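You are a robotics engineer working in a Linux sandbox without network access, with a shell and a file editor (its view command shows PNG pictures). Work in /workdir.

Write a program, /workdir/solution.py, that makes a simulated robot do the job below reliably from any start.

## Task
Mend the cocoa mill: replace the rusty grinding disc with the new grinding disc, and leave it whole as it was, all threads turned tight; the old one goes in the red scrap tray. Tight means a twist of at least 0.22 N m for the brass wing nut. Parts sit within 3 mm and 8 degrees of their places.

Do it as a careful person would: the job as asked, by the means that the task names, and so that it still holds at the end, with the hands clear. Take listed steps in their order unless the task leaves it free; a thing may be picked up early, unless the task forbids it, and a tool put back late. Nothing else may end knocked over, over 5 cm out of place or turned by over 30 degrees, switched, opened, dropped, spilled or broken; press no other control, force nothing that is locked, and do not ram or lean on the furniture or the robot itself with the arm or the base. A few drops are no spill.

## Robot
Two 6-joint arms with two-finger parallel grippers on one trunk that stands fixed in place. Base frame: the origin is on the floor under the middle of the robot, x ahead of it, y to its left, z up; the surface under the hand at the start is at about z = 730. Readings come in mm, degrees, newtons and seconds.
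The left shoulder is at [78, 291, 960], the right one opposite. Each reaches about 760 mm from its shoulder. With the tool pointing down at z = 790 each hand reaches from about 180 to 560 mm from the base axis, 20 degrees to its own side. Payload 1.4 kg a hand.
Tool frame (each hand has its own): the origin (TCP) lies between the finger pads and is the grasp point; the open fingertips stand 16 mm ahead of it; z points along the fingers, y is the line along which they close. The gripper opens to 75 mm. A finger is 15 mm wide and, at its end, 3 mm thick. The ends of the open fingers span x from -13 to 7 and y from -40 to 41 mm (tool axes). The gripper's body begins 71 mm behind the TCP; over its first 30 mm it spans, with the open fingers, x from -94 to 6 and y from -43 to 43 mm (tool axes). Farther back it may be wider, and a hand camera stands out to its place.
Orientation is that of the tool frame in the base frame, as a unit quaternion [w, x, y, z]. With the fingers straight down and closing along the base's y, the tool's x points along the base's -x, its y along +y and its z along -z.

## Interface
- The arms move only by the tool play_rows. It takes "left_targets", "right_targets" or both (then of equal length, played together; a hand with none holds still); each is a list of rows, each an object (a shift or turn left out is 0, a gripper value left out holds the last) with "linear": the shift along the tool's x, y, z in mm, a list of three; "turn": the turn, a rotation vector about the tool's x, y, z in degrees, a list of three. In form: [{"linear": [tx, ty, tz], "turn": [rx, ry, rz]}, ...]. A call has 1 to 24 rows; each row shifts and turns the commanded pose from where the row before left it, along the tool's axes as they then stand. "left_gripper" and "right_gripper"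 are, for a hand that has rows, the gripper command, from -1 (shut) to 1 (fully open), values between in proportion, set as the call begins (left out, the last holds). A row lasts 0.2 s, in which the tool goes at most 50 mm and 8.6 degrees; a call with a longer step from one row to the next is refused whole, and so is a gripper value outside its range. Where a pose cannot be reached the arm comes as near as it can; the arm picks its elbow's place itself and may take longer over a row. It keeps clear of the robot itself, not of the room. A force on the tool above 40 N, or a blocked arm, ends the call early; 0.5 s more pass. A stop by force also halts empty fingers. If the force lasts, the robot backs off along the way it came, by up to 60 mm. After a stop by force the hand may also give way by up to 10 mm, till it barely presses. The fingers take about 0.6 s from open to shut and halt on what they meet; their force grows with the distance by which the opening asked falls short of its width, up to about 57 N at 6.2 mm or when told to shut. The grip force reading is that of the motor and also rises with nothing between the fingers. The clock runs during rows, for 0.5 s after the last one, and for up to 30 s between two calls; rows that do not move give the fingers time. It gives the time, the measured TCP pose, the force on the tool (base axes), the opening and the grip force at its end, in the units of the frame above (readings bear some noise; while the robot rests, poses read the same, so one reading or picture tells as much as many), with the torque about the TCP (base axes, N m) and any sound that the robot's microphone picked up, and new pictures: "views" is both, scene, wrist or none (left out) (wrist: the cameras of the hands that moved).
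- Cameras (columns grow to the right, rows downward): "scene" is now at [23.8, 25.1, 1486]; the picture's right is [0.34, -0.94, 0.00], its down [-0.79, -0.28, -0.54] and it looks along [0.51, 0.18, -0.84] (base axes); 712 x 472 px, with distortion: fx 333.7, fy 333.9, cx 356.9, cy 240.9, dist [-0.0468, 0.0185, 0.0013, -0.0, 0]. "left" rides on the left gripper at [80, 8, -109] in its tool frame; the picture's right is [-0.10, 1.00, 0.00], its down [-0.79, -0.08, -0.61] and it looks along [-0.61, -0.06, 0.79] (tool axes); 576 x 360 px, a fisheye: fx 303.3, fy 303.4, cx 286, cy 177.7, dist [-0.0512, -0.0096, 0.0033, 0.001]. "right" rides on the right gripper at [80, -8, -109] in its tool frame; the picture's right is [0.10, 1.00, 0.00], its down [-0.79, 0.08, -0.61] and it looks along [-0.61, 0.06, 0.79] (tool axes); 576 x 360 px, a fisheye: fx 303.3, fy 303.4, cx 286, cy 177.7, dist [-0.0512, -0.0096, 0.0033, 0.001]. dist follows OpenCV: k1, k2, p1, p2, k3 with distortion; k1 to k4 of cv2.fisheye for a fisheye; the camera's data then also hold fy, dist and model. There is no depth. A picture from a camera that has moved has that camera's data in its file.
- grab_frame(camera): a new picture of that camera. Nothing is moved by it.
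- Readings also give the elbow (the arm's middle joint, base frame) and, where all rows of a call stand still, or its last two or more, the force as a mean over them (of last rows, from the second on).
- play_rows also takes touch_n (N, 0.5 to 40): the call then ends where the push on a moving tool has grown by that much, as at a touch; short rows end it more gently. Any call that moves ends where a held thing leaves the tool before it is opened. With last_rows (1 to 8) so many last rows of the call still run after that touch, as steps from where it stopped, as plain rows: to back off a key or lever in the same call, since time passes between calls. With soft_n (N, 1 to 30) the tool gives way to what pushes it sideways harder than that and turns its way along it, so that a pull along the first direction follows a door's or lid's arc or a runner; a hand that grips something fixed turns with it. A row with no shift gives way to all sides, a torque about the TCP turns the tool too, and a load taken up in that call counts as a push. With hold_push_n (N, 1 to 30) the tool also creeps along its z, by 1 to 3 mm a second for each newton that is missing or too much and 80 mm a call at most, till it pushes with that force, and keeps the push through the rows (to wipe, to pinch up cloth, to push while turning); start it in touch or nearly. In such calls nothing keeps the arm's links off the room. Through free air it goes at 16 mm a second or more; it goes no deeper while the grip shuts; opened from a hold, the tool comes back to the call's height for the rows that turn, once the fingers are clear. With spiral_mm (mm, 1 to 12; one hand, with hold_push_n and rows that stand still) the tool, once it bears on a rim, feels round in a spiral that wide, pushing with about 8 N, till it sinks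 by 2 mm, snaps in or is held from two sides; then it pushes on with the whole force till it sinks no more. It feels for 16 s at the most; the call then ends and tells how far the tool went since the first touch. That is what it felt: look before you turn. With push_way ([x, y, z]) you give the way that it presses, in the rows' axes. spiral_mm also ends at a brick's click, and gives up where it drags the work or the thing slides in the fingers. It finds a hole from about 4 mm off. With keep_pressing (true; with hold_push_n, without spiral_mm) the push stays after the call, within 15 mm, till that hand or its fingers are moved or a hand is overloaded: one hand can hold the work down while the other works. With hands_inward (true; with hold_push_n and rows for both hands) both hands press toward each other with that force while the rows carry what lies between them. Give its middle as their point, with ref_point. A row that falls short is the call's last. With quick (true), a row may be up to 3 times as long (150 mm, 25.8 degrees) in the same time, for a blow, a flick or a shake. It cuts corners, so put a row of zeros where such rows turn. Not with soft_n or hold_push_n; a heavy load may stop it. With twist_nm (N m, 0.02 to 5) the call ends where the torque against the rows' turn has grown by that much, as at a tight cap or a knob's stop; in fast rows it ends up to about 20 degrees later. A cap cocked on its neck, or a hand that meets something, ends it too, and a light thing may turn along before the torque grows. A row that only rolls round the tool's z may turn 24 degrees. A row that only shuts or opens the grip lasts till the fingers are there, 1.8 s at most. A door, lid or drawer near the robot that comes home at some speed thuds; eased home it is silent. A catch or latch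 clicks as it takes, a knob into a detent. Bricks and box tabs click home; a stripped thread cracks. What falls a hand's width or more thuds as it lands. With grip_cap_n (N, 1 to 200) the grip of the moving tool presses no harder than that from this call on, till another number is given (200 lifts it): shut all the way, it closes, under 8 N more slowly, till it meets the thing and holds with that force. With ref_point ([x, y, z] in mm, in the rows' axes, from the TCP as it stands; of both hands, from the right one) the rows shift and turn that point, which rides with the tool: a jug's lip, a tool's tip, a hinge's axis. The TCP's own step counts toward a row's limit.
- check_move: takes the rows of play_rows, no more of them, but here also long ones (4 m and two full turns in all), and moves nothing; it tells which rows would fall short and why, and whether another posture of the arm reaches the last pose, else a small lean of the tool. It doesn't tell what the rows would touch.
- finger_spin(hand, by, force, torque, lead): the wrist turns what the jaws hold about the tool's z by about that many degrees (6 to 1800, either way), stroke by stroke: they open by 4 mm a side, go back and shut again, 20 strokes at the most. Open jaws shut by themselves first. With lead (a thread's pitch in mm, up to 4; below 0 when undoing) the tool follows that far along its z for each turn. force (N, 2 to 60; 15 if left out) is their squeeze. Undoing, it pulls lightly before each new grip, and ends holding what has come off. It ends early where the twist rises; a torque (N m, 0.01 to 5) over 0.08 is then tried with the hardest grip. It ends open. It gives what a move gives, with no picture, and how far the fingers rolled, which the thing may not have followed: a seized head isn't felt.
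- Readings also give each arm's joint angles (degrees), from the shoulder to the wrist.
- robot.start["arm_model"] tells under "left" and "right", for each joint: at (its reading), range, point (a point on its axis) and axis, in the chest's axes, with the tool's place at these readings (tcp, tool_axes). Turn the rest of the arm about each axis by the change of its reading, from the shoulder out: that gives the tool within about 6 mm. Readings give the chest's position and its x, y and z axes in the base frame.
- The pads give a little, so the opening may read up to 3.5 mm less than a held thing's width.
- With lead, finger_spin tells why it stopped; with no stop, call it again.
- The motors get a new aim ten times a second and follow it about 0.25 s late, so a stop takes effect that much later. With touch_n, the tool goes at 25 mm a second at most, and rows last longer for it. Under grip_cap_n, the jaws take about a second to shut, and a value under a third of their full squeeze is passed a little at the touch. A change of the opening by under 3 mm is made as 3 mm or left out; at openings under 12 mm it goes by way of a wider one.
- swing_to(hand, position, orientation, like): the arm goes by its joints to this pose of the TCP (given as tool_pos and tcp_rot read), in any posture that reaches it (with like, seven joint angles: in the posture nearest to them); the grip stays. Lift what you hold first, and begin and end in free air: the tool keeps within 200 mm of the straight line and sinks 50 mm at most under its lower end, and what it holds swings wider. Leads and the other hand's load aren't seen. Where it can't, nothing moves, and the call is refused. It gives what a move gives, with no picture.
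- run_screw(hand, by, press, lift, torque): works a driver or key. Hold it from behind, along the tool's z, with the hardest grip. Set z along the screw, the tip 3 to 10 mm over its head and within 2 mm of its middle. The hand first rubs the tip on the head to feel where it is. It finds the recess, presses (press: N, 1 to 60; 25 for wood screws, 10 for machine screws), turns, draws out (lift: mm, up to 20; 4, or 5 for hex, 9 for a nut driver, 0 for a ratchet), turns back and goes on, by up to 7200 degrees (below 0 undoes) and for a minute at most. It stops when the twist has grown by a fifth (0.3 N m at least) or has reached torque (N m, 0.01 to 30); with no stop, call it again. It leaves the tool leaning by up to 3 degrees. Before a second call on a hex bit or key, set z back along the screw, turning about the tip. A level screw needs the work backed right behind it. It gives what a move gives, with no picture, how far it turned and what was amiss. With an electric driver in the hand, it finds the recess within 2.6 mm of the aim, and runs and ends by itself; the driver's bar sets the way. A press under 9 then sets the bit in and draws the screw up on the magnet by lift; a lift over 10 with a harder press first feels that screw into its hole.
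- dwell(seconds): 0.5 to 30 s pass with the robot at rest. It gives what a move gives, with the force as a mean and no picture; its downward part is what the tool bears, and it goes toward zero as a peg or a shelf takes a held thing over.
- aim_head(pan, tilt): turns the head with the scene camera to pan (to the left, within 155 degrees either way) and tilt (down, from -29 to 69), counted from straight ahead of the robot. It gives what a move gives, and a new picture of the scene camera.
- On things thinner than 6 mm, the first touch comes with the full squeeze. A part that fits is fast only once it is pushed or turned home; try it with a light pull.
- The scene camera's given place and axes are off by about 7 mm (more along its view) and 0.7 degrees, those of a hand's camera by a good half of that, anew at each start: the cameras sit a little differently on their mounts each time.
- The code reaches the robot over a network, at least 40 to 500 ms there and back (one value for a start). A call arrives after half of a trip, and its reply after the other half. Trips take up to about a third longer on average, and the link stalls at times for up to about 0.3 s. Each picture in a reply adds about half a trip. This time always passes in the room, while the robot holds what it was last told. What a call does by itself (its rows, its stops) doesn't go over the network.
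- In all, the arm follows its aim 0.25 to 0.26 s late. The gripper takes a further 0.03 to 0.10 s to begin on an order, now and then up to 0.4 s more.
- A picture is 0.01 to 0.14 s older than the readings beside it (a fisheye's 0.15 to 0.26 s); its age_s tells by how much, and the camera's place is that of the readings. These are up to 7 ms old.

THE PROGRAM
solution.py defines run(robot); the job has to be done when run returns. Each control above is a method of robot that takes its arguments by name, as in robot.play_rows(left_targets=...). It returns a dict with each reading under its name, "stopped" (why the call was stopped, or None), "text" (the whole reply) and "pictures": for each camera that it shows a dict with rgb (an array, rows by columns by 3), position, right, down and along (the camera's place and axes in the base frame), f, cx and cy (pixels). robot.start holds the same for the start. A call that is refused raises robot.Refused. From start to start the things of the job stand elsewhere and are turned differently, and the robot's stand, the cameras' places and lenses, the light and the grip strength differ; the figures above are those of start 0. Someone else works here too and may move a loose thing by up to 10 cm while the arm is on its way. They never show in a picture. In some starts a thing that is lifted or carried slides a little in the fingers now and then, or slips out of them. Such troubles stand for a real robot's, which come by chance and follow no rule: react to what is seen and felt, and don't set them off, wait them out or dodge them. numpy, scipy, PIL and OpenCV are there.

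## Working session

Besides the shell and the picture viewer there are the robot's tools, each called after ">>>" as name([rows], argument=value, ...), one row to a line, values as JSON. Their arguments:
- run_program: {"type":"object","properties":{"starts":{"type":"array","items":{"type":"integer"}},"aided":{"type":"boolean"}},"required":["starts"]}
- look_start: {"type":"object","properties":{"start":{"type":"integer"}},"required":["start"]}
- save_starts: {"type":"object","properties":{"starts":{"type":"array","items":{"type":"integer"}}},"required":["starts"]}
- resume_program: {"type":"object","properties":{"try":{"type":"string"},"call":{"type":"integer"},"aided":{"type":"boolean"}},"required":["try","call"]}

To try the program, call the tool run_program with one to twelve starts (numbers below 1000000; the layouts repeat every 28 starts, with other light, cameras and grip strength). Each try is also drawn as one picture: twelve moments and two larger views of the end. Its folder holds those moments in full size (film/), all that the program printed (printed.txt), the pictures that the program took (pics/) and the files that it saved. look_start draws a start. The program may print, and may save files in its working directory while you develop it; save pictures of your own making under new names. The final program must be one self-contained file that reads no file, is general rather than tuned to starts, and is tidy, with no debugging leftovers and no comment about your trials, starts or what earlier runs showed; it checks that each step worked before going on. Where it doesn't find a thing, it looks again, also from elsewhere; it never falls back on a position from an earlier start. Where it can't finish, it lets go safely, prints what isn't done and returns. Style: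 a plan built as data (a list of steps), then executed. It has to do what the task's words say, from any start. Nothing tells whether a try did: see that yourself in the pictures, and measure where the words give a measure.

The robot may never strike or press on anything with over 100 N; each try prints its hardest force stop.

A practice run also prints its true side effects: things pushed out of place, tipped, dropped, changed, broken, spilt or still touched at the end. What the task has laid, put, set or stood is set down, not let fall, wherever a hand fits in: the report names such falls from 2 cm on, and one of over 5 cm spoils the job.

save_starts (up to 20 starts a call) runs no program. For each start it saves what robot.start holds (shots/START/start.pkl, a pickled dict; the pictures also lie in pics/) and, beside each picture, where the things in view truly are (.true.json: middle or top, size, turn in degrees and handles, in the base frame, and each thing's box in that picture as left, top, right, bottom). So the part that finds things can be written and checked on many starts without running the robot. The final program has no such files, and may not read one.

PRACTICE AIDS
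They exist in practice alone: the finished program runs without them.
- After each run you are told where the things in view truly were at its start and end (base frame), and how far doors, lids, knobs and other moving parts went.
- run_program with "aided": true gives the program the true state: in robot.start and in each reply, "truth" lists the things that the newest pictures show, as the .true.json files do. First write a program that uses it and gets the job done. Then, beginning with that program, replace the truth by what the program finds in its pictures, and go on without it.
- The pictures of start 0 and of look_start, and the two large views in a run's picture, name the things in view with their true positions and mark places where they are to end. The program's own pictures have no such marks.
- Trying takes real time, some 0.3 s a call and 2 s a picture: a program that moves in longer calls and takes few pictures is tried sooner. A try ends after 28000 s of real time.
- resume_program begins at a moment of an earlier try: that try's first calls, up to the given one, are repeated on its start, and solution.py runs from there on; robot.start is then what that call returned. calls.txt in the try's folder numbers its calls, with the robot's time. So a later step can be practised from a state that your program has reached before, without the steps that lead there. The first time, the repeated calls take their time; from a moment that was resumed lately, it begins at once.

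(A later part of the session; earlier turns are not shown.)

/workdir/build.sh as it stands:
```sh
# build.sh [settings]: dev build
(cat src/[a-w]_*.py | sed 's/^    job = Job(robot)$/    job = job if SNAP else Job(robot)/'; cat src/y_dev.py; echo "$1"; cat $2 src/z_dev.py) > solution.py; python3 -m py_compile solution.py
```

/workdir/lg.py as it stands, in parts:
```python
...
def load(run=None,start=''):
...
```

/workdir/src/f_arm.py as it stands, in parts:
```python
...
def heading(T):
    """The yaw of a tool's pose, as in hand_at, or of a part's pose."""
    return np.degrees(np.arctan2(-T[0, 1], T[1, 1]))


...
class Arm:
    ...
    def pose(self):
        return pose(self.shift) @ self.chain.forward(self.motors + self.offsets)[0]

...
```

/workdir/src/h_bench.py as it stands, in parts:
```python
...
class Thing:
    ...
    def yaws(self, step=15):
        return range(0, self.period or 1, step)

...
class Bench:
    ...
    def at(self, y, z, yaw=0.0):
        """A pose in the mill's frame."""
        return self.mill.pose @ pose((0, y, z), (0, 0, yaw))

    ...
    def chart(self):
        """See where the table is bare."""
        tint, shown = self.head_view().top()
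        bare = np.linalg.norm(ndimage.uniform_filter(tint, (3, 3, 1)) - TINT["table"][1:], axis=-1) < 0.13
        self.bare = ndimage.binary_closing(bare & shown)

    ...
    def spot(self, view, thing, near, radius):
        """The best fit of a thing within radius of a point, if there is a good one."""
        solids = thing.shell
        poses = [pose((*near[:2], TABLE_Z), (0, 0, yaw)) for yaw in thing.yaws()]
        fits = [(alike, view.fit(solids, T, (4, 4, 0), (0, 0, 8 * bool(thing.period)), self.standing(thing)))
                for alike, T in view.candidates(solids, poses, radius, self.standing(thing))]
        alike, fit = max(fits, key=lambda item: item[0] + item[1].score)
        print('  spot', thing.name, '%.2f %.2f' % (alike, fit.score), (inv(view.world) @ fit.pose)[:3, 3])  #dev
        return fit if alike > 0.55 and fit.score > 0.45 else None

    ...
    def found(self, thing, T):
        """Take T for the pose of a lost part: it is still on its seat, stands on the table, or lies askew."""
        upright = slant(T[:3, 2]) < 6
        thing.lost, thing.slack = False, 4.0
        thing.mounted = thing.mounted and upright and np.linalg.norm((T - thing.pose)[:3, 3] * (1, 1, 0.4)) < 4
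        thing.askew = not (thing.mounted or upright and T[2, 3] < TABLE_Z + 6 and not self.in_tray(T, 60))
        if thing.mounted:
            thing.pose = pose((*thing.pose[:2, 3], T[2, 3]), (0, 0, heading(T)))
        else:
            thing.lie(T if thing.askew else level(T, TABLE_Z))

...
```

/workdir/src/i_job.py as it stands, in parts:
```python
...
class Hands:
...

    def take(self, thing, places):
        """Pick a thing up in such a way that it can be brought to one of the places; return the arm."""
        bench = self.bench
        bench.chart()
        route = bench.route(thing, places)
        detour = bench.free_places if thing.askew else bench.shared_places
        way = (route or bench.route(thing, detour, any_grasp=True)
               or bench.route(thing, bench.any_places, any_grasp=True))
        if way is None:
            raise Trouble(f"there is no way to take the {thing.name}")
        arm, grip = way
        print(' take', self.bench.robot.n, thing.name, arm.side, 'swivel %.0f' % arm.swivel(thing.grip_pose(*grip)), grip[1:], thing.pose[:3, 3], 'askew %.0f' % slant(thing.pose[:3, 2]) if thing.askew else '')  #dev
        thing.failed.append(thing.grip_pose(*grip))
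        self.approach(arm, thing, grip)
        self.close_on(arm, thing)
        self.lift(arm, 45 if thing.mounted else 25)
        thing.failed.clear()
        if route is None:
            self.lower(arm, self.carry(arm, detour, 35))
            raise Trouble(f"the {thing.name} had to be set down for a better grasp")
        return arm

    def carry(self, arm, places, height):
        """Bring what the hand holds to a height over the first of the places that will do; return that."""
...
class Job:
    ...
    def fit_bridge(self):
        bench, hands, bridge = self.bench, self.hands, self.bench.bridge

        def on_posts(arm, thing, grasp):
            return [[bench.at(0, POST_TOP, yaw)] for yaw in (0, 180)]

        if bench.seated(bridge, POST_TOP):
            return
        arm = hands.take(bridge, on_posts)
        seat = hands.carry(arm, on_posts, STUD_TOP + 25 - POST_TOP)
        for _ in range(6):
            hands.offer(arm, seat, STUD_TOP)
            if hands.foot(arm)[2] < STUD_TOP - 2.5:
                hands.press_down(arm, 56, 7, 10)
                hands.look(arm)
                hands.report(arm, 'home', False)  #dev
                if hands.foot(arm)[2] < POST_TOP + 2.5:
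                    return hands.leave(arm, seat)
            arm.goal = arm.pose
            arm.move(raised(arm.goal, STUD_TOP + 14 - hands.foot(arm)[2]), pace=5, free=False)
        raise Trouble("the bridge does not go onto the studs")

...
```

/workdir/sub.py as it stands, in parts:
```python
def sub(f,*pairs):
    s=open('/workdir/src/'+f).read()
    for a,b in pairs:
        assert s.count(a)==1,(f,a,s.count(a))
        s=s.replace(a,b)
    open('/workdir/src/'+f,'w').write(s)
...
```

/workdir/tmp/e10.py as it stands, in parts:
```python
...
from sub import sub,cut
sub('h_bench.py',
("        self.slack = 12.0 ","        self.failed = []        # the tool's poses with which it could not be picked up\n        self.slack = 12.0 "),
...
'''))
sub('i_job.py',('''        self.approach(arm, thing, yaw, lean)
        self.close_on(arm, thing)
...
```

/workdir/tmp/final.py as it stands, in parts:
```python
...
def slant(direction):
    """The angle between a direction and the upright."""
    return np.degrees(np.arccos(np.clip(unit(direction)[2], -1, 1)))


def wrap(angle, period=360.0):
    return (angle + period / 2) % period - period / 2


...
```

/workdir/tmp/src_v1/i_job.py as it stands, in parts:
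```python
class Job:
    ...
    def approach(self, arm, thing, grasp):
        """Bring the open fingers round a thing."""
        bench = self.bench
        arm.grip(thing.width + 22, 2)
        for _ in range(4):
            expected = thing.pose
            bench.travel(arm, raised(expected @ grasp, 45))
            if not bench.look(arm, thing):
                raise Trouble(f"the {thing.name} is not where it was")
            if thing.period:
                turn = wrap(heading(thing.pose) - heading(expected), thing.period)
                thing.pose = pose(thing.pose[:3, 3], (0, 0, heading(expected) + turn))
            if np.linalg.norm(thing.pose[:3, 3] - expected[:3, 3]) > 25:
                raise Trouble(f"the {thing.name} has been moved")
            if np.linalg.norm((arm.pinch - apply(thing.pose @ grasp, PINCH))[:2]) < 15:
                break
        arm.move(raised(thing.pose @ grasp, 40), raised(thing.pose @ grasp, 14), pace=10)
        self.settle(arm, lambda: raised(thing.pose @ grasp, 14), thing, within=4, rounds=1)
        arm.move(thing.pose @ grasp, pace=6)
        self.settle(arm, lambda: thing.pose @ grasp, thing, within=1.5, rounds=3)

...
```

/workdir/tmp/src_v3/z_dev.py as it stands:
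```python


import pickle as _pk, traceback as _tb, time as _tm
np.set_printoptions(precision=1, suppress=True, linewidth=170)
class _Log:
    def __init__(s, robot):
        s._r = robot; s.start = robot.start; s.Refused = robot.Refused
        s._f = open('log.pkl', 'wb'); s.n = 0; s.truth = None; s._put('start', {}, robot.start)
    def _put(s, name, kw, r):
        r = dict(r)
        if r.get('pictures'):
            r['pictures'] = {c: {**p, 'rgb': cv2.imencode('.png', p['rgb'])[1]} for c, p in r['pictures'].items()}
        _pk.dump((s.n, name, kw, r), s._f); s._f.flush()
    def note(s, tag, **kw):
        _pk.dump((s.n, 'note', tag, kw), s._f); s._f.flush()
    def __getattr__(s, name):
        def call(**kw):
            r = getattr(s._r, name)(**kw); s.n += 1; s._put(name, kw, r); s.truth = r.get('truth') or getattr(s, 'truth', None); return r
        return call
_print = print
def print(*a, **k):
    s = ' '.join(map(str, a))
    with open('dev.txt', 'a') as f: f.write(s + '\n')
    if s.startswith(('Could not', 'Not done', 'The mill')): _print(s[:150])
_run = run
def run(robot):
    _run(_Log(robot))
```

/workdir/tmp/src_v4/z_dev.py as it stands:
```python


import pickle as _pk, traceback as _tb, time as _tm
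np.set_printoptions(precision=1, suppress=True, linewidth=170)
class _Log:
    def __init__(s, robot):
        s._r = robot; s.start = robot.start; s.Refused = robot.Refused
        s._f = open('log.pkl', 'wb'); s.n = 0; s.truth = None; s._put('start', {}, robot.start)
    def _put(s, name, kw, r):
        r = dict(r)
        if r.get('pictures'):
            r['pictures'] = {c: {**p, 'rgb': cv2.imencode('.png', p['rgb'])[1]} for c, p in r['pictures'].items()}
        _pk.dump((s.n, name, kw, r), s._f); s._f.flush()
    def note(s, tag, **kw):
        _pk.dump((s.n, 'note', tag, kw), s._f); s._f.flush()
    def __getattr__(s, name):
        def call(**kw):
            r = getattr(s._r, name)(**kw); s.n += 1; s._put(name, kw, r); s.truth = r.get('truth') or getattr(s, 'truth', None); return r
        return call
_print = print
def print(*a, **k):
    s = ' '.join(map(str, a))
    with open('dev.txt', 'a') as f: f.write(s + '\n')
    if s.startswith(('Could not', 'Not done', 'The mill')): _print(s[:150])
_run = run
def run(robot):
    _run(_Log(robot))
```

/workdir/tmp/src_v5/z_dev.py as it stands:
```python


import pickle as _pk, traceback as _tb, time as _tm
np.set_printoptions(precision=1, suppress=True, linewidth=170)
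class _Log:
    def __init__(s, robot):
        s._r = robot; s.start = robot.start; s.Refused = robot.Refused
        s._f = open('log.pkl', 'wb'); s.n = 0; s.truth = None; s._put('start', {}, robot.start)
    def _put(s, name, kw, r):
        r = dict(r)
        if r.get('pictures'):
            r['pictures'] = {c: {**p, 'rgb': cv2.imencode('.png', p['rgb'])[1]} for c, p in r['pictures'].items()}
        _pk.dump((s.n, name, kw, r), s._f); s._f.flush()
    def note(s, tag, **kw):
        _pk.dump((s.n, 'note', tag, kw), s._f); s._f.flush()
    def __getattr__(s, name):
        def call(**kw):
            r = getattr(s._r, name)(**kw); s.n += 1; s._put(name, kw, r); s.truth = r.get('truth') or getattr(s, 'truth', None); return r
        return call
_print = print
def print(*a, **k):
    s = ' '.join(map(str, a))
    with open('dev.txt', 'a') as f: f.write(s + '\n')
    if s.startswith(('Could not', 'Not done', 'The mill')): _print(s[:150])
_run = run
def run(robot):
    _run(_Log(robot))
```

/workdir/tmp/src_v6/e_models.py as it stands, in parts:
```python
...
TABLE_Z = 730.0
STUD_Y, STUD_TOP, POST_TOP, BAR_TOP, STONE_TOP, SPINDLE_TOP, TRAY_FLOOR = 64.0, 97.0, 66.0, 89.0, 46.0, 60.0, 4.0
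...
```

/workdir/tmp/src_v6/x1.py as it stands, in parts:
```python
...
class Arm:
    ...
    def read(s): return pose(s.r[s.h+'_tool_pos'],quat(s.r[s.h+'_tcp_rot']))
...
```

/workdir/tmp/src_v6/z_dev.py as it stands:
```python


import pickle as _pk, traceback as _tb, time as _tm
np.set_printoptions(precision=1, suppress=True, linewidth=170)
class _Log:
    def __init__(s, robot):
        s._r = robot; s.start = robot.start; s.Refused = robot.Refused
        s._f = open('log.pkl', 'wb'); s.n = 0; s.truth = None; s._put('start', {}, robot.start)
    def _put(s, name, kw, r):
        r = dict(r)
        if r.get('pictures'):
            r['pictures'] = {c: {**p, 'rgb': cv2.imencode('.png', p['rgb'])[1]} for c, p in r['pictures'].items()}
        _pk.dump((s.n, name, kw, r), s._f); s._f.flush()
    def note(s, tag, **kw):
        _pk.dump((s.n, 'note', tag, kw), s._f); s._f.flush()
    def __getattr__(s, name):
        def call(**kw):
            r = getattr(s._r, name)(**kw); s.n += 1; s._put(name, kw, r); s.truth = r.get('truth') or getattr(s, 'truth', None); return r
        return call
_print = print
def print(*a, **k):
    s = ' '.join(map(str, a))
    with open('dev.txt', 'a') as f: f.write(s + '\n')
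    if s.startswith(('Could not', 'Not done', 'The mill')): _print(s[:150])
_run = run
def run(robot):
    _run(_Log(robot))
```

>>> run_program(starts=[28,29,37,50,52,32], aided=false)

```text
start 28: the program ran to its end; ended at 1897 s after 802 calls; force stops 0; side effects: none; picture: runs/039_start28/film.png
truly, at the start (base frame, mm): new grinding disc middle [585.0, -25.0, 742.0], turned 112.0 degrees; mill bridge middle [440.0, 61.0, 819.0], turned -90.0 degrees; brass wing nut middle [440.0, 125.0, 830.0], turned -90.0 degrees; brass wing nut middle [440.0, -3.0, 830.0], turned -90.0 degrees; rusty grinding disc middle [440.0, 61.0, 788.0], turned -90.0 degrees; red scrap tray top [440.0, 236.0, 734.0], turned -90.0 degrees; pink gift box front wall middle [291.0, -414.0, 731.0], turned to 0.0 degrees (shut 90.0, open 0.0); pink gift box right front ear middle [292.0, -521.0, 731.0], turned to -0.0 degrees (shut 90.0, open 0.0); pink gift box middle [370.0, -414.0, 731.0], turned -90.0 degrees; pink gift box right outer wall middle [370.0, -526.0, 731.0], turned to -0.0 degrees (shut 90.0, open 0.0); pink gift box left front ear middle [292.0, -307.0, 731.0], turned to -0.0 degrees (shut 90.0, open 0.0); pink gift box right wall top middle [370.0, -554.0, 731.0], turned to 0.0 degrees (shut 90.0, open 0.0); pink gift box left outer wall middle [370.0, -302.0, 731.0], turned to -0.0 degrees (shut 90.0, open 0.0); pink gift box back wall middle [450.0, -414.0, 731.0], turned to -0.0 degrees (shut 90.0, open 0.0); pink gift box right inner wall middle [370.0, -582.0, 731.0], turned to 0.0 degrees (shut 90.0, open 0.0); pink gift box left wall top middle [370.0, -274.0, 731.0], turned to 0.0 degrees (shut 90.0, open 0.0)
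truly, at the end (base frame, mm): new grinding disc middle [440.0, 61.0, 788.0], turned 178.0 degrees; mill bridge middle [440.0, 61.0, 819.0], turned -91.0 degrees; brass wing nut middle [440.0, 125.0, 830.0], turned 23.0 degrees; brass wing nut middle [440.0, -3.0, 830.0], turned 10.0 degrees; rusty grinding disc middle [441.0, 233.0, 746.0], turned -68.0 degrees; red scrap tray top [440.0, 236.0, 734.0], turned -90.0 degrees; pink gift box front wall middle [291.0, -414.0, 731.0], turned to 0.0 degrees (shut 90.0, open 0.0); pink gift box left front ear middle [292.0, -307.0, 731.0], turned to -0.0 degrees (shut 90.0, open 0.0); pink gift box middle [370.0, -414.0, 731.0], turned -90.0 degrees; pink gift box right front ear middle [292.0, -521.0, 731.0], turned to -0.0 degrees (shut 90.0, open 0.0); pink gift box left outer wall middle [370.0, -302.0, 731.0], turned to -0.0 degrees (shut 90.0, open 0.0); pink gift box right outer wall middle [370.0, -526.0, 731.0], turned to -0.0 degrees (shut 90.0, open 0.0); pink gift box left wall top middle [370.0, -274.0, 731.0], turned to 0.0 degrees (shut 90.0, open 0.0); pink gift box right wall top middle [370.0, -554.0, 731.0], turned to 0.0 degrees (shut 90.0, open 0.0); pink gift box back wall middle [450.0, -414.0, 731.0], turned to -0.0 degrees (shut 90.0, open 0.0); pink gift box left inner wall middle [370.0, -246.0, 731.0], turned to 0.0 degrees (shut 90.0, open 0.0)
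truly, parts that move: pink gift box front wall turns from 90 (shut) to 0 (open) degrees: 0 at the start, 0 to 0 on the way, 0 at the end; pink gift box right front ear turns from 90 (shut) to 0 (open) degrees: -0 at the start, -0 to -0 on the way, -0 at the end; pink gift box right outer wall turns from 90 (shut) to 0 (open) degrees: -0 at the start, -0 to -0 on the way, -0 at the end; pink gift box left front ear turns from 90 (shut) to 0 (open) degrees: -0 at the start, -0 to -0 on the way, -0 at the end; pink gift box right wall top turns from 90 (shut) to 0 (open) degrees: 0 at the start, 0 to 0 on the way, 0 at the end; pink gift box left outer wall turns from 90 (shut) to 0 (open) degrees: -0 at the start, -0 to -0 on the way, -0 at the end; pink gift box back wall turns from 90 (shut) to 0 (open) degrees: -0 at the start, -0 to -0 on the way, -0 at the end; pink gift box right inner wall turns from 90 (shut) to 0 (open) degrees: 0 at the start, 0 to 0 on the way, 0 at the end
The mill is mended.

start 29: the program ran to its end; ended at 1671 s after 797 calls; force stops 0; side effects: none; picture: runs/039_start29/film.png
truly, at the start (base frame, mm): new grinding disc middle [467.0, -174.0, 742.0], turned 149.0 degrees; mill bridge middle [340.0, -39.0, 819.0], turned -90.0 degrees; brass wing nut middle [340.0, 25.0, 830.0], turned -90.0 degrees; brass wing nut middle [340.0, -103.0, 830.0], turned -90.0 degrees; rusty grinding disc middle [340.0, -39.0, 788.0], turned -90.0 degrees; red scrap tray top [340.0, 136.0, 734.0], turned -90.0 degrees; quince paste middle [240.0, -269.0, 739.0], turned 174.0 degrees; red scrap tray middle [340.0, 136.0, 741.0], turned -90.0 degrees; amaranth bar middle [380.0, -279.0, 739.0], turned -173.0 degrees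; pink gift box left inner wall middle [270.0, -346.0, 731.0], turned to 0.0 degrees (shut 90.0, open 0.0); pink gift box left wall top middle [270.0, -374.0, 731.0], turned to 0.0 degrees (shut 90.0, open 0.0); pink gift box left outer wall middle [270.0, -402.0, 731.0], turned to -0.0 degrees (shut 90.0, open 0.0); pink gift box left back ear middle [348.0, -407.0, 731.0], turned to 0.0 degrees (shut 90.0, open 0.0); pink gift box left front ear middle [192.0, -407.0, 731.0], turned to -0.0 degrees (shut 90.0, open 0.0); pink gift box left lid wing middle [430.0, -417.0, 731.0], turned to 0.0 degrees (shut 90.0, open 0.0); pink gift box middle [270.0, -514.0, 731.0], turned -90.0 degrees
truly, at the end (base frame, mm): new grinding disc middle [340.0, -39.0, 788.0], turned -178.0 degrees; mill bridge middle [340.0, -39.0, 819.0], turned -90.0 degrees; brass wing nut middle [340.0, 25.0, 830.0], turned 0.0 degrees; brass wing nut middle [340.0, -103.0, 830.0], turned -101.0 degrees; rusty grinding disc middle [340.0, 138.0, 746.0], turned -72.0 degrees; red scrap tray top [340.0, 136.0, 734.0], turned -90.0 degrees; pink gift box left outer wall middle [270.0, -402.0, 731.0], turned to -0.0 degrees (shut 90.0, open 0.0); pink gift box left wall top middle [270.0, -374.0, 731.0], turned to 0.0 degrees (shut 90.0, open 0.0); pink gift box left inner wall middle [270.0, -346.0, 731.0], turned to 0.0 degrees (shut 90.0, open 0.0); pink gift box left front ear middle [192.0, -407.0, 731.0], turned to -0.0 degrees (shut 90.0, open 0.0); pink gift box left back ear middle [348.0, -407.0, 731.0], turned to 0.0 degrees (shut 90.0, open 0.0); quince paste middle [240.0, -269.0, 739.0], turned 174.0 degrees; pink gift box middle [270.0, -514.0, 731.0], turned -90.0 degrees; amaranth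 bar middle [380.0, -279.0, 739.0], turned -173.0 degrees; pink gift box front wall middle [191.0, -514.0, 731.0], turned to 0.0 degrees (shut 90.0, open 0.0); pink gift box back wall middle [349.0, -514.0, 731.0], turned to -0.0 degrees (shut 90.0, open 0.0)
truly, parts that move: pink gift box left inner wall turns from 90 (shut) to 0 (open) degrees: 0 at the start, 0 to 0 on the way, 0 at the end; pink gift box left wall top turns from 90 (shut) to 0 (open) degrees: 0 at the start, 0 to 0 on the way, 0 at the end; pink gift box left outer wall turns from 90 (shut) to 0 (open) degrees: -0 at the start, -0 to -0 on the way, -0 at the end; pink gift box left back ear turns from 90 (shut) to 0 (open) degrees: 0 at the start, 0 to 0 on the way, 0 at the end; pink gift box left front ear turns from 90 (shut) to 0 (open) degrees: -0 at the start, -0 to -0 on the way, -0 at the end; pink gift box left lid wing turns from 90 (shut) to 0 (open) degrees: 0 at the start, 0 to 0 on the way, 0 at the end; pink gift box front wall turns from 90 (shut) to 0 (open) degrees: 0 at the start, 0 to 0 on the way, 0 at the end; pink gift box back wall turns from 90 (shut) to 0 (open) degrees: -0 at the start, -0 to -0 on the way, -0 at the end
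The mill is mended.

start 37: the program ran to its end; ended at 1835 s after 807 calls; force stops 0; side effects: none; picture: runs/039_start37/film.png
truly, at the start (base frame, mm): new grinding disc middle [482.0, 48.0, 742.0], turned 12.0 degrees; mill bridge middle [340.0, 11.0, 819.0], turned -90.0 degrees; brass wing nut middle [340.0, 75.0, 830.0], turned -90.0 degrees; brass wing nut middle [340.0, -53.0, 830.0], turned -90.0 degrees; rusty grinding disc middle [340.0, 11.0, 788.0], turned -90.0 degrees; red scrap tray top [340.0, 186.0, 734.0], turned -90.0 degrees; red scrap tray middle [340.0, 186.0, 741.0], turned -90.0 degrees; quince paste middle [240.0, -219.0, 739.0], turned 174.0 degrees; amaranth bar middle [380.0, -229.0, 739.0], turned -173.0 degrees; pink gift box left inner wall middle [270.0, -296.0, 731.0], turned to 0.0 degrees (shut 90.0, open 0.0); pink gift box left wall top middle [270.0, -324.0, 731.0], turned to 0.0 degrees (shut 90.0, open 0.0); pink gift box left outer wall middle [270.0, -352.0, 731.0], turned to -0.0 degrees (shut 90.0, open 0.0); pink gift box left front ear middle [192.0, -357.0, 731.0], turned to -0.0 degrees (shut 90.0, open 0.0); pink gift box left back ear middle [348.0, -357.0, 731.0], turned to 0.0 degrees (shut 90.0, open 0.0); pink gift box left lid wing middle [430.0, -367.0, 731.0], turned to 0.0 degrees (shut 90.0, open 0.0); cocoa mill leaflet middle [682.0, 16.0, 863.0], turned -93.0 degrees
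truly, at the end (base frame, mm): new grinding disc middle [340.0, 11.0, 788.0], turned 3.0 degrees; mill bridge middle [340.0, 12.0, 819.0], turned 90.0 degrees; brass wing nut middle [340.0, 75.0, 830.0], turned 8.0 degrees; brass wing nut middle [340.0, -53.0, 830.0], turned -96.0 degrees; rusty grinding disc middle [341.0, 183.0, 746.0], turned -67.0 degrees; red scrap tray top [340.0, 186.0, 734.0], turned -90.0 degrees; pink gift box left outer wall middle [270.0, -352.0, 731.0], turned to -0.0 degrees (shut 90.0, open 0.0); pink gift box left front ear middle [192.0, -357.0, 731.0], turned to -0.0 degrees (shut 90.0, open 0.0); pink gift box left wall top middle [270.0, -324.0, 731.0], turned to 0.0 degrees (shut 90.0, open 0.0); pink gift box middle [270.0, -464.0, 731.0], turned -90.0 degrees; pink gift box front wall middle [191.0, -464.0, 731.0], turned to 0.0 degrees (shut 90.0, open 0.0); pink gift box left inner wall middle [270.0, -296.0, 731.0], turned to 0.0 degrees (shut 90.0, open 0.0); pink gift box left back ear middle [348.0, -357.0, 731.0], turned to 0.0 degrees (shut 90.0, open 0.0); pink gift box back wall middle [350.0, -464.0, 731.0], turned to -0.0 degrees (shut 90.0, open 0.0); quince paste middle [240.0, -219.0, 739.0], turned 174.0 degrees; pink gift box right front ear middle [192.0, -571.0, 731.0], turned to -0.0 degrees (shut 90.0, open 0.0)
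truly, parts that move: pink gift box left inner wall turns from 90 (shut) to 0 (open) degrees: 0 at the start, 0 to 0 on the way, 0 at the end; pink gift box left wall top turns from 90 (shut) to 0 (open) degrees: 0 at the start, 0 to 0 on the way, 0 at the end; pink gift box left outer wall turns from 90 (shut) to 0 (open) degrees: -0 at the start, -0 to -0 on the way, -0 at the end; pink gift box left front ear turns from 90 (shut) to 0 (open) degrees: -0 at the start, -0 to -0 on the way, -0 at the end; pink gift box left back ear turns from 90 (shut) to 0 (open) degrees: 0 at the start, 0 to 0 on the way, 0 at the end; pink gift box left lid wing turns from 90 (shut) to 0 (open) degrees: 0 at the start, 0 to 0 on the way, 0 at the end; pink gift box front wall turns from 90 (shut) to 0 (open) degrees: 0 at the start, 0 to 0 on the way, 0 at the end; pink gift box back wall turns from 90 (shut) to 0 (open) degrees: -0 at the start, -0 to -0 on the way, -0 at the end
The mill is mended.

start 50: the program ran to its end; ended at 1838 s after 829 calls; force stops 0; side effects: none; picture: runs/039_start50/film.png
truly, at the start (base frame, mm): new grinding disc middle [532.0, -217.0, 742.0], turned 143.0 degrees; mill bridge middle [390.0, -89.0, 819.0], turned -90.0 degrees; brass wing nut middle [390.0, -25.0, 830.0], turned -90.0 degrees; brass wing nut middle [390.0, -153.0, 830.0], turned -90.0 degrees; rusty grinding disc middle [390.0, -89.0, 788.0], turned -90.0 degrees; red scrap tray top [390.0, 86.0, 734.0], turned -90.0 degrees; quince paste middle [290.0, -319.0, 739.0], turned 174.0 degrees; red scrap tray middle [390.0, 86.0, 741.0], turned -90.0 degrees; amaranth bar middle [430.0, -329.0, 739.0], turned -173.0 degrees; pink gift box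 left inner wall middle [320.0, -396.0, 731.0], turned to 0.0 degrees (shut 90.0, open 0.0); pink gift box left wall top middle [320.0, -424.0, 731.0], turned to 0.0 degrees (shut 90.0, open 0.0); pink gift box left outer wall middle [320.0, -452.0, 731.0], turned to -0.0 degrees (shut 90.0, open 0.0); pink gift box left back ear middle [398.0, -457.0, 731.0], turned to 0.0 degrees (shut 90.0, open 0.0); pink gift box left front ear middle [242.0, -457.0, 731.0], turned to -0.0 degrees (shut 90.0, open 0.0); pink gift box left lid wing middle [480.0, -467.0, 731.0], turned to 0.0 degrees (shut 90.0, open 0.0); pink gift box middle [320.0, -564.0, 731.0], turned -90.0 degrees
truly, at the end (base frame, mm): new grinding disc middle [390.0, -89.0, 788.0], turned -176.0 degrees; mill bridge middle [390.0, -89.0, 819.0], turned -90.0 degrees; brass wing nut middle [390.0, -25.0, 830.0], turned -98.0 degrees; brass wing nut middle [390.0, -153.0, 830.0], turned 70.0 degrees; rusty grinding disc middle [390.0, 92.0, 746.0], turned -73.0 degrees; red scrap tray top [390.0, 86.0, 734.0], turned -90.0 degrees; quince paste middle [290.0, -319.0, 739.0], turned 174.0 degrees; pink gift box left front ear middle [242.0, -457.0, 731.0], turned to -0.0 degrees (shut 90.0, open 0.0); pink gift box left inner wall middle [320.0, -396.0, 731.0], turned to 0.0 degrees (shut 90.0, open 0.0); pink gift box left wall top middle [320.0, -424.0, 731.0], turned to 0.0 degrees (shut 90.0, open 0.0); pink gift box left outer wall middle [320.0, -452.0, 731.0], turned to -0.0 degrees (shut 90.0, open 0.0); pink gift box left back ear middle [398.0, -457.0, 731.0], turned to 0.0 degrees (shut 90.0, open 0.0); pink gift box front wall middle [241.0, -564.0, 731.0], turned to 0.0 degrees (shut 90.0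, open 0.0); amaranth bar middle [430.0, -329.0, 739.0], turned -173.0 degrees; pink gift box middle [320.0, -564.0, 731.0], turned -90.0 degrees; pink gift box back wall middle [399.0, -564.0, 731.0], turned to -0.0 degrees (shut 90.0, open 0.0)
truly, parts that move: pink gift box left inner wall turns from 90 (shut) to 0 (open) degrees: 0 at the start, 0 to 0 on the way, 0 at the end; pink gift box left wall top turns from 90 (shut) to 0 (open) degrees: 0 at the start, 0 to 0 on the way, 0 at the end; pink gift box left outer wall turns from 90 (shut) to 0 (open) degrees: -0 at the start, -0 to -0 on the way, -0 at the end; pink gift box left back ear turns from 90 (shut) to 0 (open) degrees: 0 at the start, 0 to 0 on the way, 0 at the end; pink gift box left front ear turns from 90 (shut) to 0 (open) degrees: -0 at the start, -0 to -0 on the way, -0 at the end; pink gift box left lid wing turns from 90 (shut) to 0 (open) degrees: 0 at the start, 0 to 0 on the way, 0 at the end; pink gift box front wall turns from 90 (shut) to 0 (open) degrees: 0 at the start, 0 to 0 on the way, 0 at the end; pink gift box back wall turns from 90 (shut) to 0 (open) degrees: -0 at the start, -0 to -0 on the way, -0 at the end
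Could not put the new disc on the spindle: stopped in row 8 (right hand): the held thing left the tool; the commanded pose is now the measured one
The mill is mended.

start 52: the program ran to its end; ended at 1827 s after 872 calls; force stops 0; side effects: none; picture: runs/039_start52/film.png
truly, at the start (base frame, mm): new grinding disc middle [579.0, -94.0, 742.0], turned 97.0 degrees; mill bridge middle [440.0, 61.0, 819.0], turned -90.0 degrees; brass wing nut middle [440.0, 125.0, 830.0], turned -90.0 degrees; brass wing nut middle [440.0, -3.0, 830.0], turned -90.0 degrees; rusty grinding disc middle [440.0, 61.0, 788.0], turned -90.0 degrees; red scrap tray top [440.0, 236.0, 734.0], turned -90.0 degrees; quince paste middle [340.0, -169.0, 739.0], turned 174.0 degrees; red scrap tray middle [440.0, 236.0, 741.0], turned -90.0 degrees; pink gift box left inner wall middle [370.0, -246.0, 731.0], turned to 0.0 degrees (shut 90.0, open 0.0); pink gift box left wall top middle [370.0, -274.0, 731.0], turned to 0.0 degrees (shut 90.0, open 0.0); amaranth bar middle [480.0, -179.0, 739.0], turned -173.0 degrees; pink gift box left front ear middle [292.0, -307.0, 731.0], turned to -0.0 degrees (shut 90.0, open 0.0); pink gift box left outer wall middle [370.0, -302.0, 731.0], turned to -0.0 degrees (shut 90.0, open 0.0); pink gift box left back ear middle [448.0, -307.0, 731.0], turned to 0.0 degrees (shut 90.0, open 0.0); pink gift box front wall middle [291.0, -414.0, 731.0], turned to 0.0 degrees (shut 90.0, open 0.0); pink gift box middle [370.0, -414.0, 731.0], turned -90.0 degrees
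truly, at the end (base frame, mm): new grinding disc middle [440.0, 61.0, 788.0], turned 95.0 degrees; mill bridge middle [441.0, 61.0, 819.0], turned -90.0 degrees; brass wing nut middle [440.0, 125.0, 830.0], turned 22.0 degrees; brass wing nut middle [440.0, -3.0, 830.0], turned -100.0 degrees; rusty grinding disc middle [442.0, 232.0, 746.0], turned -67.0 degrees; red scrap tray top [440.0, 236.0, 734.0], turned -90.0 degrees; pink gift box front wall middle [291.0, -414.0, 731.0], turned to 0.0 degrees (shut 90.0, open 0.0); pink gift box left front ear middle [292.0, -307.0, 731.0], turned to -0.0 degrees (shut 90.0, open 0.0); pink gift box right front ear middle [292.0, -521.0, 731.0], turned to -0.0 degrees (shut 90.0, open 0.0); pink gift box middle [370.0, -414.0, 731.0], turned -90.0 degrees; pink gift box left outer wall middle [370.0, -302.0, 731.0], turned to -0.0 degrees (shut 90.0, open 0.0); pink gift box right outer wall middle [370.0, -526.0, 731.0], turned to -0.0 degrees (shut 90.0, open 0.0); pink gift box left wall top middle [370.0, -274.0, 731.0], turned to 0.0 degrees (shut 90.0, open 0.0); pink gift box right wall top middle [370.0, -554.0, 731.0], turned to 0.0 degrees (shut 90.0, open 0.0); pink gift box left inner wall middle [370.0, -246.0, 731.0], turned to 0.0 degrees (shut 90.0, open 0.0); pink gift box back wall middle [450.0, -414.0, 731.0], turned to -0.0 degrees (shut 90.0, open 0.0)
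truly, parts that move: pink gift box left inner wall turns from 90 (shut) to 0 (open) degrees: 0 at the start, 0 to 0 on the way, 0 at the end; pink gift box left wall top turns from 90 (shut) to 0 (open) degrees: 0 at the start, 0 to 0 on the way, 0 at the end; pink gift box left front ear turns from 90 (shut) to 0 (open) degrees: -0 at the start, -0 to -0 on the way, -0 at the end; pink gift box left outer wall turns from 90 (shut) to 0 (open) degrees: -0 at the start, -0 to -0 on the way, -0 at the end; pink gift box left back ear turns from 90 (shut) to 0 (open) degrees: 0 at the start, 0 to 0 on the way, 0 at the end; pink gift box front wall turns from 90 (shut) to 0 (open) degrees: 0 at the start, 0 to 0 on the way, 0 at the end; pink gift box right front ear turns from 90 (shut) to 0 (open) degrees: -0 at the start, -0 to -0 on the way, -0 at the end; pink gift box right outer wall turns from 90 (shut) to 0 (open) degrees: -0 at the start, -0 to -0 on the way, -0 at the end
Could not screw on the first wing nut: the first wing nut is not to be seen where it was
The mill is mended.

start 32: the program ran to its end; ended at 1768 s after 839 calls; force stops 0; side effects: none; picture: runs/039_start32/film.png
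truly, at the start (base frame, mm): new grinding disc middle [589.0, -219.0, 742.0], turned -78.0 degrees; mill bridge middle [440.0, 11.0, 819.0], turned -90.0 degrees; brass wing nut middle [440.0, 75.0, 830.0], turned -90.0 degrees; brass wing nut middle [440.0, -53.0, 830.0], turned -90.0 degrees; rusty grinding disc middle [440.0, 11.0, 788.0], turned -90.0 degrees; red scrap tray top [440.0, 186.0, 734.0], turned -90.0 degrees; quince paste middle [340.0, -219.0, 739.0], turned 174.0 degrees; pink gift box left inner wall middle [370.0, -296.0, 731.0], turned to 0.0 degrees (shut 90.0, open 0.0); amaranth bar middle [480.0, -229.0, 739.0], turned -173.0 degrees; pink gift box left wall top middle [370.0, -324.0, 731.0], turned to 0.0 degrees (shut 90.0, open 0.0); pink gift box left front ear middle [292.0, -357.0, 731.0], turned to -0.0 degrees (shut 90.0, open 0.0); pink gift box left outer wall middle [370.0, -352.0, 731.0], turned to -0.0 degrees (shut 90.0, open 0.0); red scrap tray middle [440.0, 186.0, 741.0], turned -90.0 degrees; pink gift box left back ear middle [448.0, -357.0, 731.0], turned to 0.0 degrees (shut 90.0, open 0.0); pink gift box left lid wing middle [530.0, -367.0, 731.0], turned to 0.0 degrees (shut 90.0, open 0.0); pink gift box front wall middle [291.0, -464.0, 731.0], turned to 0.0 degrees (shut 90.0, open 0.0)
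truly, at the end (base frame, mm): new grinding disc middle [440.0, 11.0, 788.0], turned 4.0 degrees; mill bridge middle [439.0, 11.0, 819.0], turned -90.0 degrees; brass wing nut middle [440.0, 75.0, 830.0], turned 16.0 degrees; brass wing nut middle [440.0, -53.0, 830.0], turned 78.0 degrees; rusty grinding disc middle [442.0, 182.0, 746.0], turned -72.0 degrees; red scrap tray top [440.0, 186.0, 734.0], turned -90.0 degrees; pink gift box left front ear middle [292.0, -357.0, 731.0], turned to -0.0 degrees (shut 90.0, open 0.0); pink gift box front wall middle [291.0, -464.0, 731.0], turned to 0.0 degrees (shut 90.0, open 0.0); pink gift box left outer wall middle [370.0, -352.0, 731.0], turned to -0.0 degrees (shut 90.0, open 0.0); pink gift box middle [370.0, -464.0, 731.0], turned -90.0 degrees; pink gift box left wall top middle [370.0, -324.0, 731.0], turned to 0.0 degrees (shut 90.0, open 0.0); pink gift box left inner wall middle [370.0, -296.0, 731.0], turned to 0.0 degrees (shut 90.0, open 0.0); pink gift box right front ear middle [292.0, -571.0, 731.0], turned to -0.0 degrees (shut 90.0, open 0.0); quince paste middle [340.0, -219.0, 739.0], turned 174.0 degrees; pink gift box left back ear middle [448.0, -357.0, 731.0], turned to 0.0 degrees (shut 90.0, open 0.0); pink gift box right outer wall middle [370.0, -576.0, 731.0], turned to -0.0 degrees (shut 90.0, open 0.0)
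truly, parts that move: pink gift box left inner wall turns from 90 (shut) to 0 (open) degrees: 0 at the start, 0 to 0 on the way, 0 at the end; pink gift box left wall top turns from 90 (shut) to 0 (open) degrees: 0 at the start, 0 to 0 on the way, 0 at the end; pink gift box left front ear turns from 90 (shut) to 0 (open) degrees: -0 at the start, -0 to -0 on the way, -0 at the end; pink gift box left outer wall turns from 90 (shut) to 0 (open) degrees: -0 at the start, -0 to -0 on the way, -0 at the end; pink gift box left back ear turns from 90 (shut) to 0 (open) degrees: 0 at the start, 0 to 0 on the way, 0 at the end; pink gift box left lid wing turns from 90 (shut) to 0 (open) degrees: 0 at the start, 0 to 0 on the way, 0 at the end; pink gift box front wall turns from 90 (shut) to 0 (open) degrees: 0 at the start, 0 to 0 on the way, 0 at the end; pink gift box right front ear turns from 90 (shut) to 0 (open) degrees: -0 at the start, -0 to -0 on the way, -0 at the end
Could not put the new disc on the spindle: stopped in row 9 (right hand): the held thing left the tool; the commanded pose is now the measured one
The mill is mended.
```

```bash
cd /workdir; for s in 28 29 37 50 52 32; do echo "--- $s"; grep -v "spot\|pull\|review\|^== \|turning\|twist [0-9]" runs/039_start$s/dev.txt | cut -c1-170 | grep -i "bears\|Could\|take.*bridge\|hunt\|at call"; done; sed -n '/step 7/,/step 8/p' runs/039_start52/dev.txt | cut -c1-200
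```

```text
--- 28
 take 278 bridge left swivel 31 (10,) [441.6  68.4 796. ] 
 take 398 bridge left swivel -60 (10,) [332.  -50.6 730. ] 
The first wing nut bears a twist of 0.37 N m.
The second wing nut bears a twist of 0.34 N m.
The first wing nut bears a twist of 0.36 N m.
--- 29
 take 269 bridge right swivel -43 (10,) [326.6 -51.8 796. ] 
 take 392 bridge right swivel 1 (10,) [497.4 -95.9 730. ] 
The first wing nut bears a twist of 0.34 N m.
The second wing nut bears a twist of 0.34 N m.
The first wing nut bears a twist of 0.33 N m.
--- 37
 take 271 bridge left swivel 45 (10,) [350.9   7.7 796. ] 
 take 394 bridge right swivel -2 (10,) [ 285.3 -112.2  730. ] 
The first wing nut bears a twist of 0.35 N m.
The second wing nut bears a twist of 0.34 N m.
The first wing nut bears a twist of 0.36 N m.
--- 50
 take 256 bridge right swivel -33 (10,) [390.9 -90.8 796. ] 
Could not put the new disc on the spindle: stopped in row 8 (right hand): the held thing left the tool; the commanded pose is now the measured one
   at call 338
  hunt 349 new disc [ 539.  -220.1  766.1] | 1.19 0.69 1281 0.17 [ 527.8 -221.3  733.1] tilt 1 True
 take 411 bridge right swivel -21 (10,) [ 300.1 -199.4  730. ] 
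The first wing nut bears a twist of 0.37 N m.
The second wing nut bears a twist of 0.33 N m.
The first wing nut bears a twist of 0.35 N m.
--- 52
 take 284 bridge left swivel 31 (10,) [451.9  63.1 796. ] 
 take 423 bridge left swivel 21 (10,) [331.1 174.3 730. ] 
Could not screw on the first wing nut: the first wing nut is not to be seen where it was
   at call 470
  hunt 479 first wing nut [328.   41.5 730. ] | 1.35 0.85 238 0.45 [302.8 138.4 730.2] tilt 4 True
  hunt 482 first wing nut [302.8 138.4 730.2] | 1.32 0.82 332 0.51 [302.4 137.7 730.3] tilt 3 True
The first wing nut bears a twist of 0.34 N m.
The second wing nut bears a twist of 0.39 N m.
The first wing nut bears a twist of 0.35 N m.
--- 32
 take 282 bridge left swivel 36 (10,) [449.8  15.  796. ] 
Could not put the new disc on the spindle: stopped in row 9 (right hand): the held thing left the tool; the commanded pose is now the measured one
   at call 360
  hunt 371 new disc [ 563.6 -142.7  791.5] | 1.20 0.70 4333 0.59 [ 566.7 -170.2  731. ] tilt 0 True
 take 420 bridge left swivel 20 (10,) [332.2 159.2 730. ] 
The first wing nut bears a twist of 0.35 N m.
The second wing nut bears a twist of 0.34 N m.
The first wing nut bears a twist of 0.36 N m.
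== step 7 screw on the first wing nut call 459
 take 466 first wing nut left swivel 2 (10,) [328.   41.5 730. ] 
  spot first wing nut 0.35 0.04 [266.9  49.7 730. ]
Could not screw on the first wing nut: the first wing nut is not to be seen where it was
   at call 470
  review scrap tray 0.88
  review rusty disc 0.67
  review second wing nut 0.65
  hunt 479 first wing nut [328.   41.5 730. ] | 1.35 0.85 238 0.45 [302.8 138.4 730.2] tilt 4 True
  hunt 482 first wing nut [302.8 138.4 730.2] | 1.32 0.82 332 0.51 [302.4 137.7 730.3] tilt 3 True
 take 489 first wing nut left swivel -11 (10,) [302.4 137.7 730. ] 
  521 offered [-0.8 64.1 98.1] tilt [-2.7  1.4] yaw 66.2 F [ 2.3 -2.3  8.1] Tz -0.02
  pull 525 foot 96.2 rise 1.4
  turning 530 left 10 0
  stop 657 -0.26 stopped in row 12 (left hand): the torque grew by the amount asked; th
  twist 0.16 at -36.0
  twist 0.35 at -36.7
The first wing nut bears a twist of 0.34 N m.
== step 8 screw on the second wing nut call 665
```

```bash
cd /workdir && python3 - <<'E'
from sub import *
sub('i_job.py',('''    def take(self, thing, places):
        """Pick a thing up in such a way that it can be brought to one of the places; return the arm."""
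        bench = self.bench
        bench.chart()
        route = bench.route(thing, places)
''','''    def take(self, thing, places, second_best=None):
        """Pick a thing up in such a way that it can be brought to one of the places; return the arm."""
        bench = self.bench
        bench.chart()
        route = bench.route(thing, places) or second_best and bench.route(thing, second_best)
'''),('''        def on_posts(arm, thing, grasp):
            return [[bench.at(0, POST_TOP, yaw)] for yaw in (0, 180)]
''','''        def as_it_was(arm, thing, grasp):
            return [[bench.at(0, POST_TOP)]]

        def either_way(arm, thing, grasp):
            return [[bench.at(0, POST_TOP, yaw)] for yaw in (0, 180)]
'''),('''        arm = hands.take(bridge, on_posts)
        seat = hands.carry(arm, on_posts, STUD''','''        arm = hands.take(bridge, as_it_was, either_way)
        seat = hands.carry(arm, either_way, STUD'''))
sub('h_bench.py',('''        poses = [pose((*near[:2], TABLE_Z), (0, 0, yaw)) for yaw in thing.yaws()]
''','''        first = 0 if thing.pose is None else heading(thing.pose) - thing.period / 2
        poses = [pose((*near[:2], TABLE_Z), (0, 0, first + yaw)) for yaw in thing.yaws()]
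'''),('''        upright = slant(T[:3, 2]) < 6
        thing.lost, thing.slack = False, 4.0
''','''        if thing.period:
            turn = heading(thing.pose) - heading(T)
            T = T @ pose(turn=(0, 0, turn - wrap(turn, thing.period)))
        upright = slant(T[:3, 2]) < 6
        thing.lost, thing.slack = False, 4.0
'''))
E
cat lg.py | head -20; python3 - <<'E'
import glob,pickle,re,os
for d in sorted(glob.glob('/workdir/runs/0[23]*')):
    f=d+'/dev.txt'
    if not os.path.exists(f) or 'The mill is mended' not in open(f).read(): continue
    last={}
    try:
        with open(d+'/log.pkl','rb') as h:
            while True:
                e=pickle.load(h)
                if e[1]!='note':
                    for t in e[3].get('truth') or []:
                        if t['name'] in('new grinding disc','mill bridge'): last[t['name']]=t
    except EOFError: pass
    if last: print(os.path.basename(d),[(k[:4],[v for kk,v in t.items() if 'turn' in kk][0]) for k,t in sorted(last.items())],end='; ')
E
```

```text
import pickle,glob,cv2,numpy as np
np.set_printoptions(precision=1,suppress=True,linewidth=170)
def load(run=None,start=''):
    d=sorted(glob.glob(f'runs/{int(run):03d}_start{start if start!="" else "*"}'))[0] if run is not None else sorted(glob.glob('runs/*'))[-1]
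    f=open(d+'/log.pkl','rb');out=[]
    while True:
        try: e=pickle.load(f)
        except Exception: break
        if e[1]!='note':
            for p in (e[3].get('pictures') or {}).values(): p['rgb']=cv2.imdecode(p['rgb'],1)
        out.append(e)
    return outTraceback (most recent call last):
  File "<stdin>", line 14, in <module>
IndexError: list index out of range
```

```bash
cd /workdir && python3 - <<'E'
import glob,pickle,re,os
first=True
for d in sorted(glob.glob('/workdir/runs/0[23]*')):
    f=d+'/dev.txt'
    if not os.path.exists(f) or 'The mill is mended' not in open(f).read(): continue
    last={}
    try:
        with open(d+'/log.pkl','rb') as h:
            while True:
                e=pickle.load(h)
                if e[1]!='note':
                    for t in e[3].get('truth') or []:
                        if t['name'] in('new grinding disc','mill bridge'): last[t['name']]=t
    except EOFError: pass
    if last and first: print(last);first=False;break
E
ls runs/039_start28 | head -30; head -c 600 runs/039_start28/printed.txt
```

```text
{'new grinding disc': {'name': 'new grinding disc', 'centre': [494.0, -281.0, 742.0], 'size': [90.0, 90.0, 24.0], 'yaw': -7.0, 'tilt': 0, 'foot_top_z': [730.0, 754.0]}, 'mill bridge': {'name': 'mill bridge', 'centre': [531.0, -13.0, 741.0], 'size': [150.0, 24.0, 46.0], 'yaw': -100.0, 'tilt': 88, 'foot_top_z': [729.0, 754.0]}}
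calls.txt
dev.txt
film
film.png
log.pkl
pics
printed.txt
snap_0.pkl
snap_12.pkl
snap_147.pkl
snap_271.pkl
snap_303.pkl
snap_342.pkl
snap_388.pkl
snap_434.pkl
snap_598.pkl
snap_776.pkl
snap_797.pkl
solution.py
The mill is mended.
```

```bash
cd /workdir && python3 - <<'E'
import glob,pickle,re,os
for d in sorted(glob.glob('/workdir/runs/0[123]*')):
    if not os.path.exists(d+'/log.pkl'): continue
    last={}
    try:
        with open(d+'/log.pkl','rb') as h:
            while True:
                e=pickle.load(h)
                if e[1]!='note':
                    for t in e[3].get('truth') or []:
                        if t['name']=='new grinding disc' and abs(t['centre'][2]-788)<1.5: last['d']=(t['yaw']+45)%90-45
    except Exception: pass
    if last: print(os.path.basename(d),last,end='; ')
E
```

```text
012_start3 {'d': 4.0}; 013_start3 {'d': -2.0}; 014_start3 {'d': -2.0}; 015_start3 {'d': -2.0}; 016_start3 {'d': -2.0}; 017_start0 {'d': -2.0}; 017_start21 {'d': 4.0}; 017_start5 {'d': 4.0}; 018_start10 {'d': 3.0}; 018_start11 {'d': 5.0}; 018_start14 {'d': 3.0}; 018_start7 {'d': 4.0}; 018_start8 {'d': 4.0}; 022_start5 {'d': 4.0}; 023_start8 {'d': 4.0}; 024_start12 {'d': 3.0}; 024_start4 {'d': 2.0}; 024_start6 {'d': 4.0}; 030_start15 {'d': 5.0}; 030_start16 {'d': 2.0}; 030_start17 {'d': -5.0}; 030_start18 {'d': 1.0}; 030_start19 {'d': 4.0}; 030_start20 {'d': 4.0}; 031_start22 {'d': 3.0}; 031_start23 {'d': 5.0}; 031_start25 {'d': 2.0}; 031_start26 {'d': 3.0}; 032_start22 {'d': 3.0}; 033_start22 {'d': 3.0}; 034_start22 {'d': 3.0}; 035_start22 {'d': 3.0}; 036_start24 {'d': 4.0}; 037_start14 {'d': 1.0}; 037_start27 {'d': 3.0}; 
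```

```bash
cd /workdir && sh build.sh
```

```text
(no output)
```

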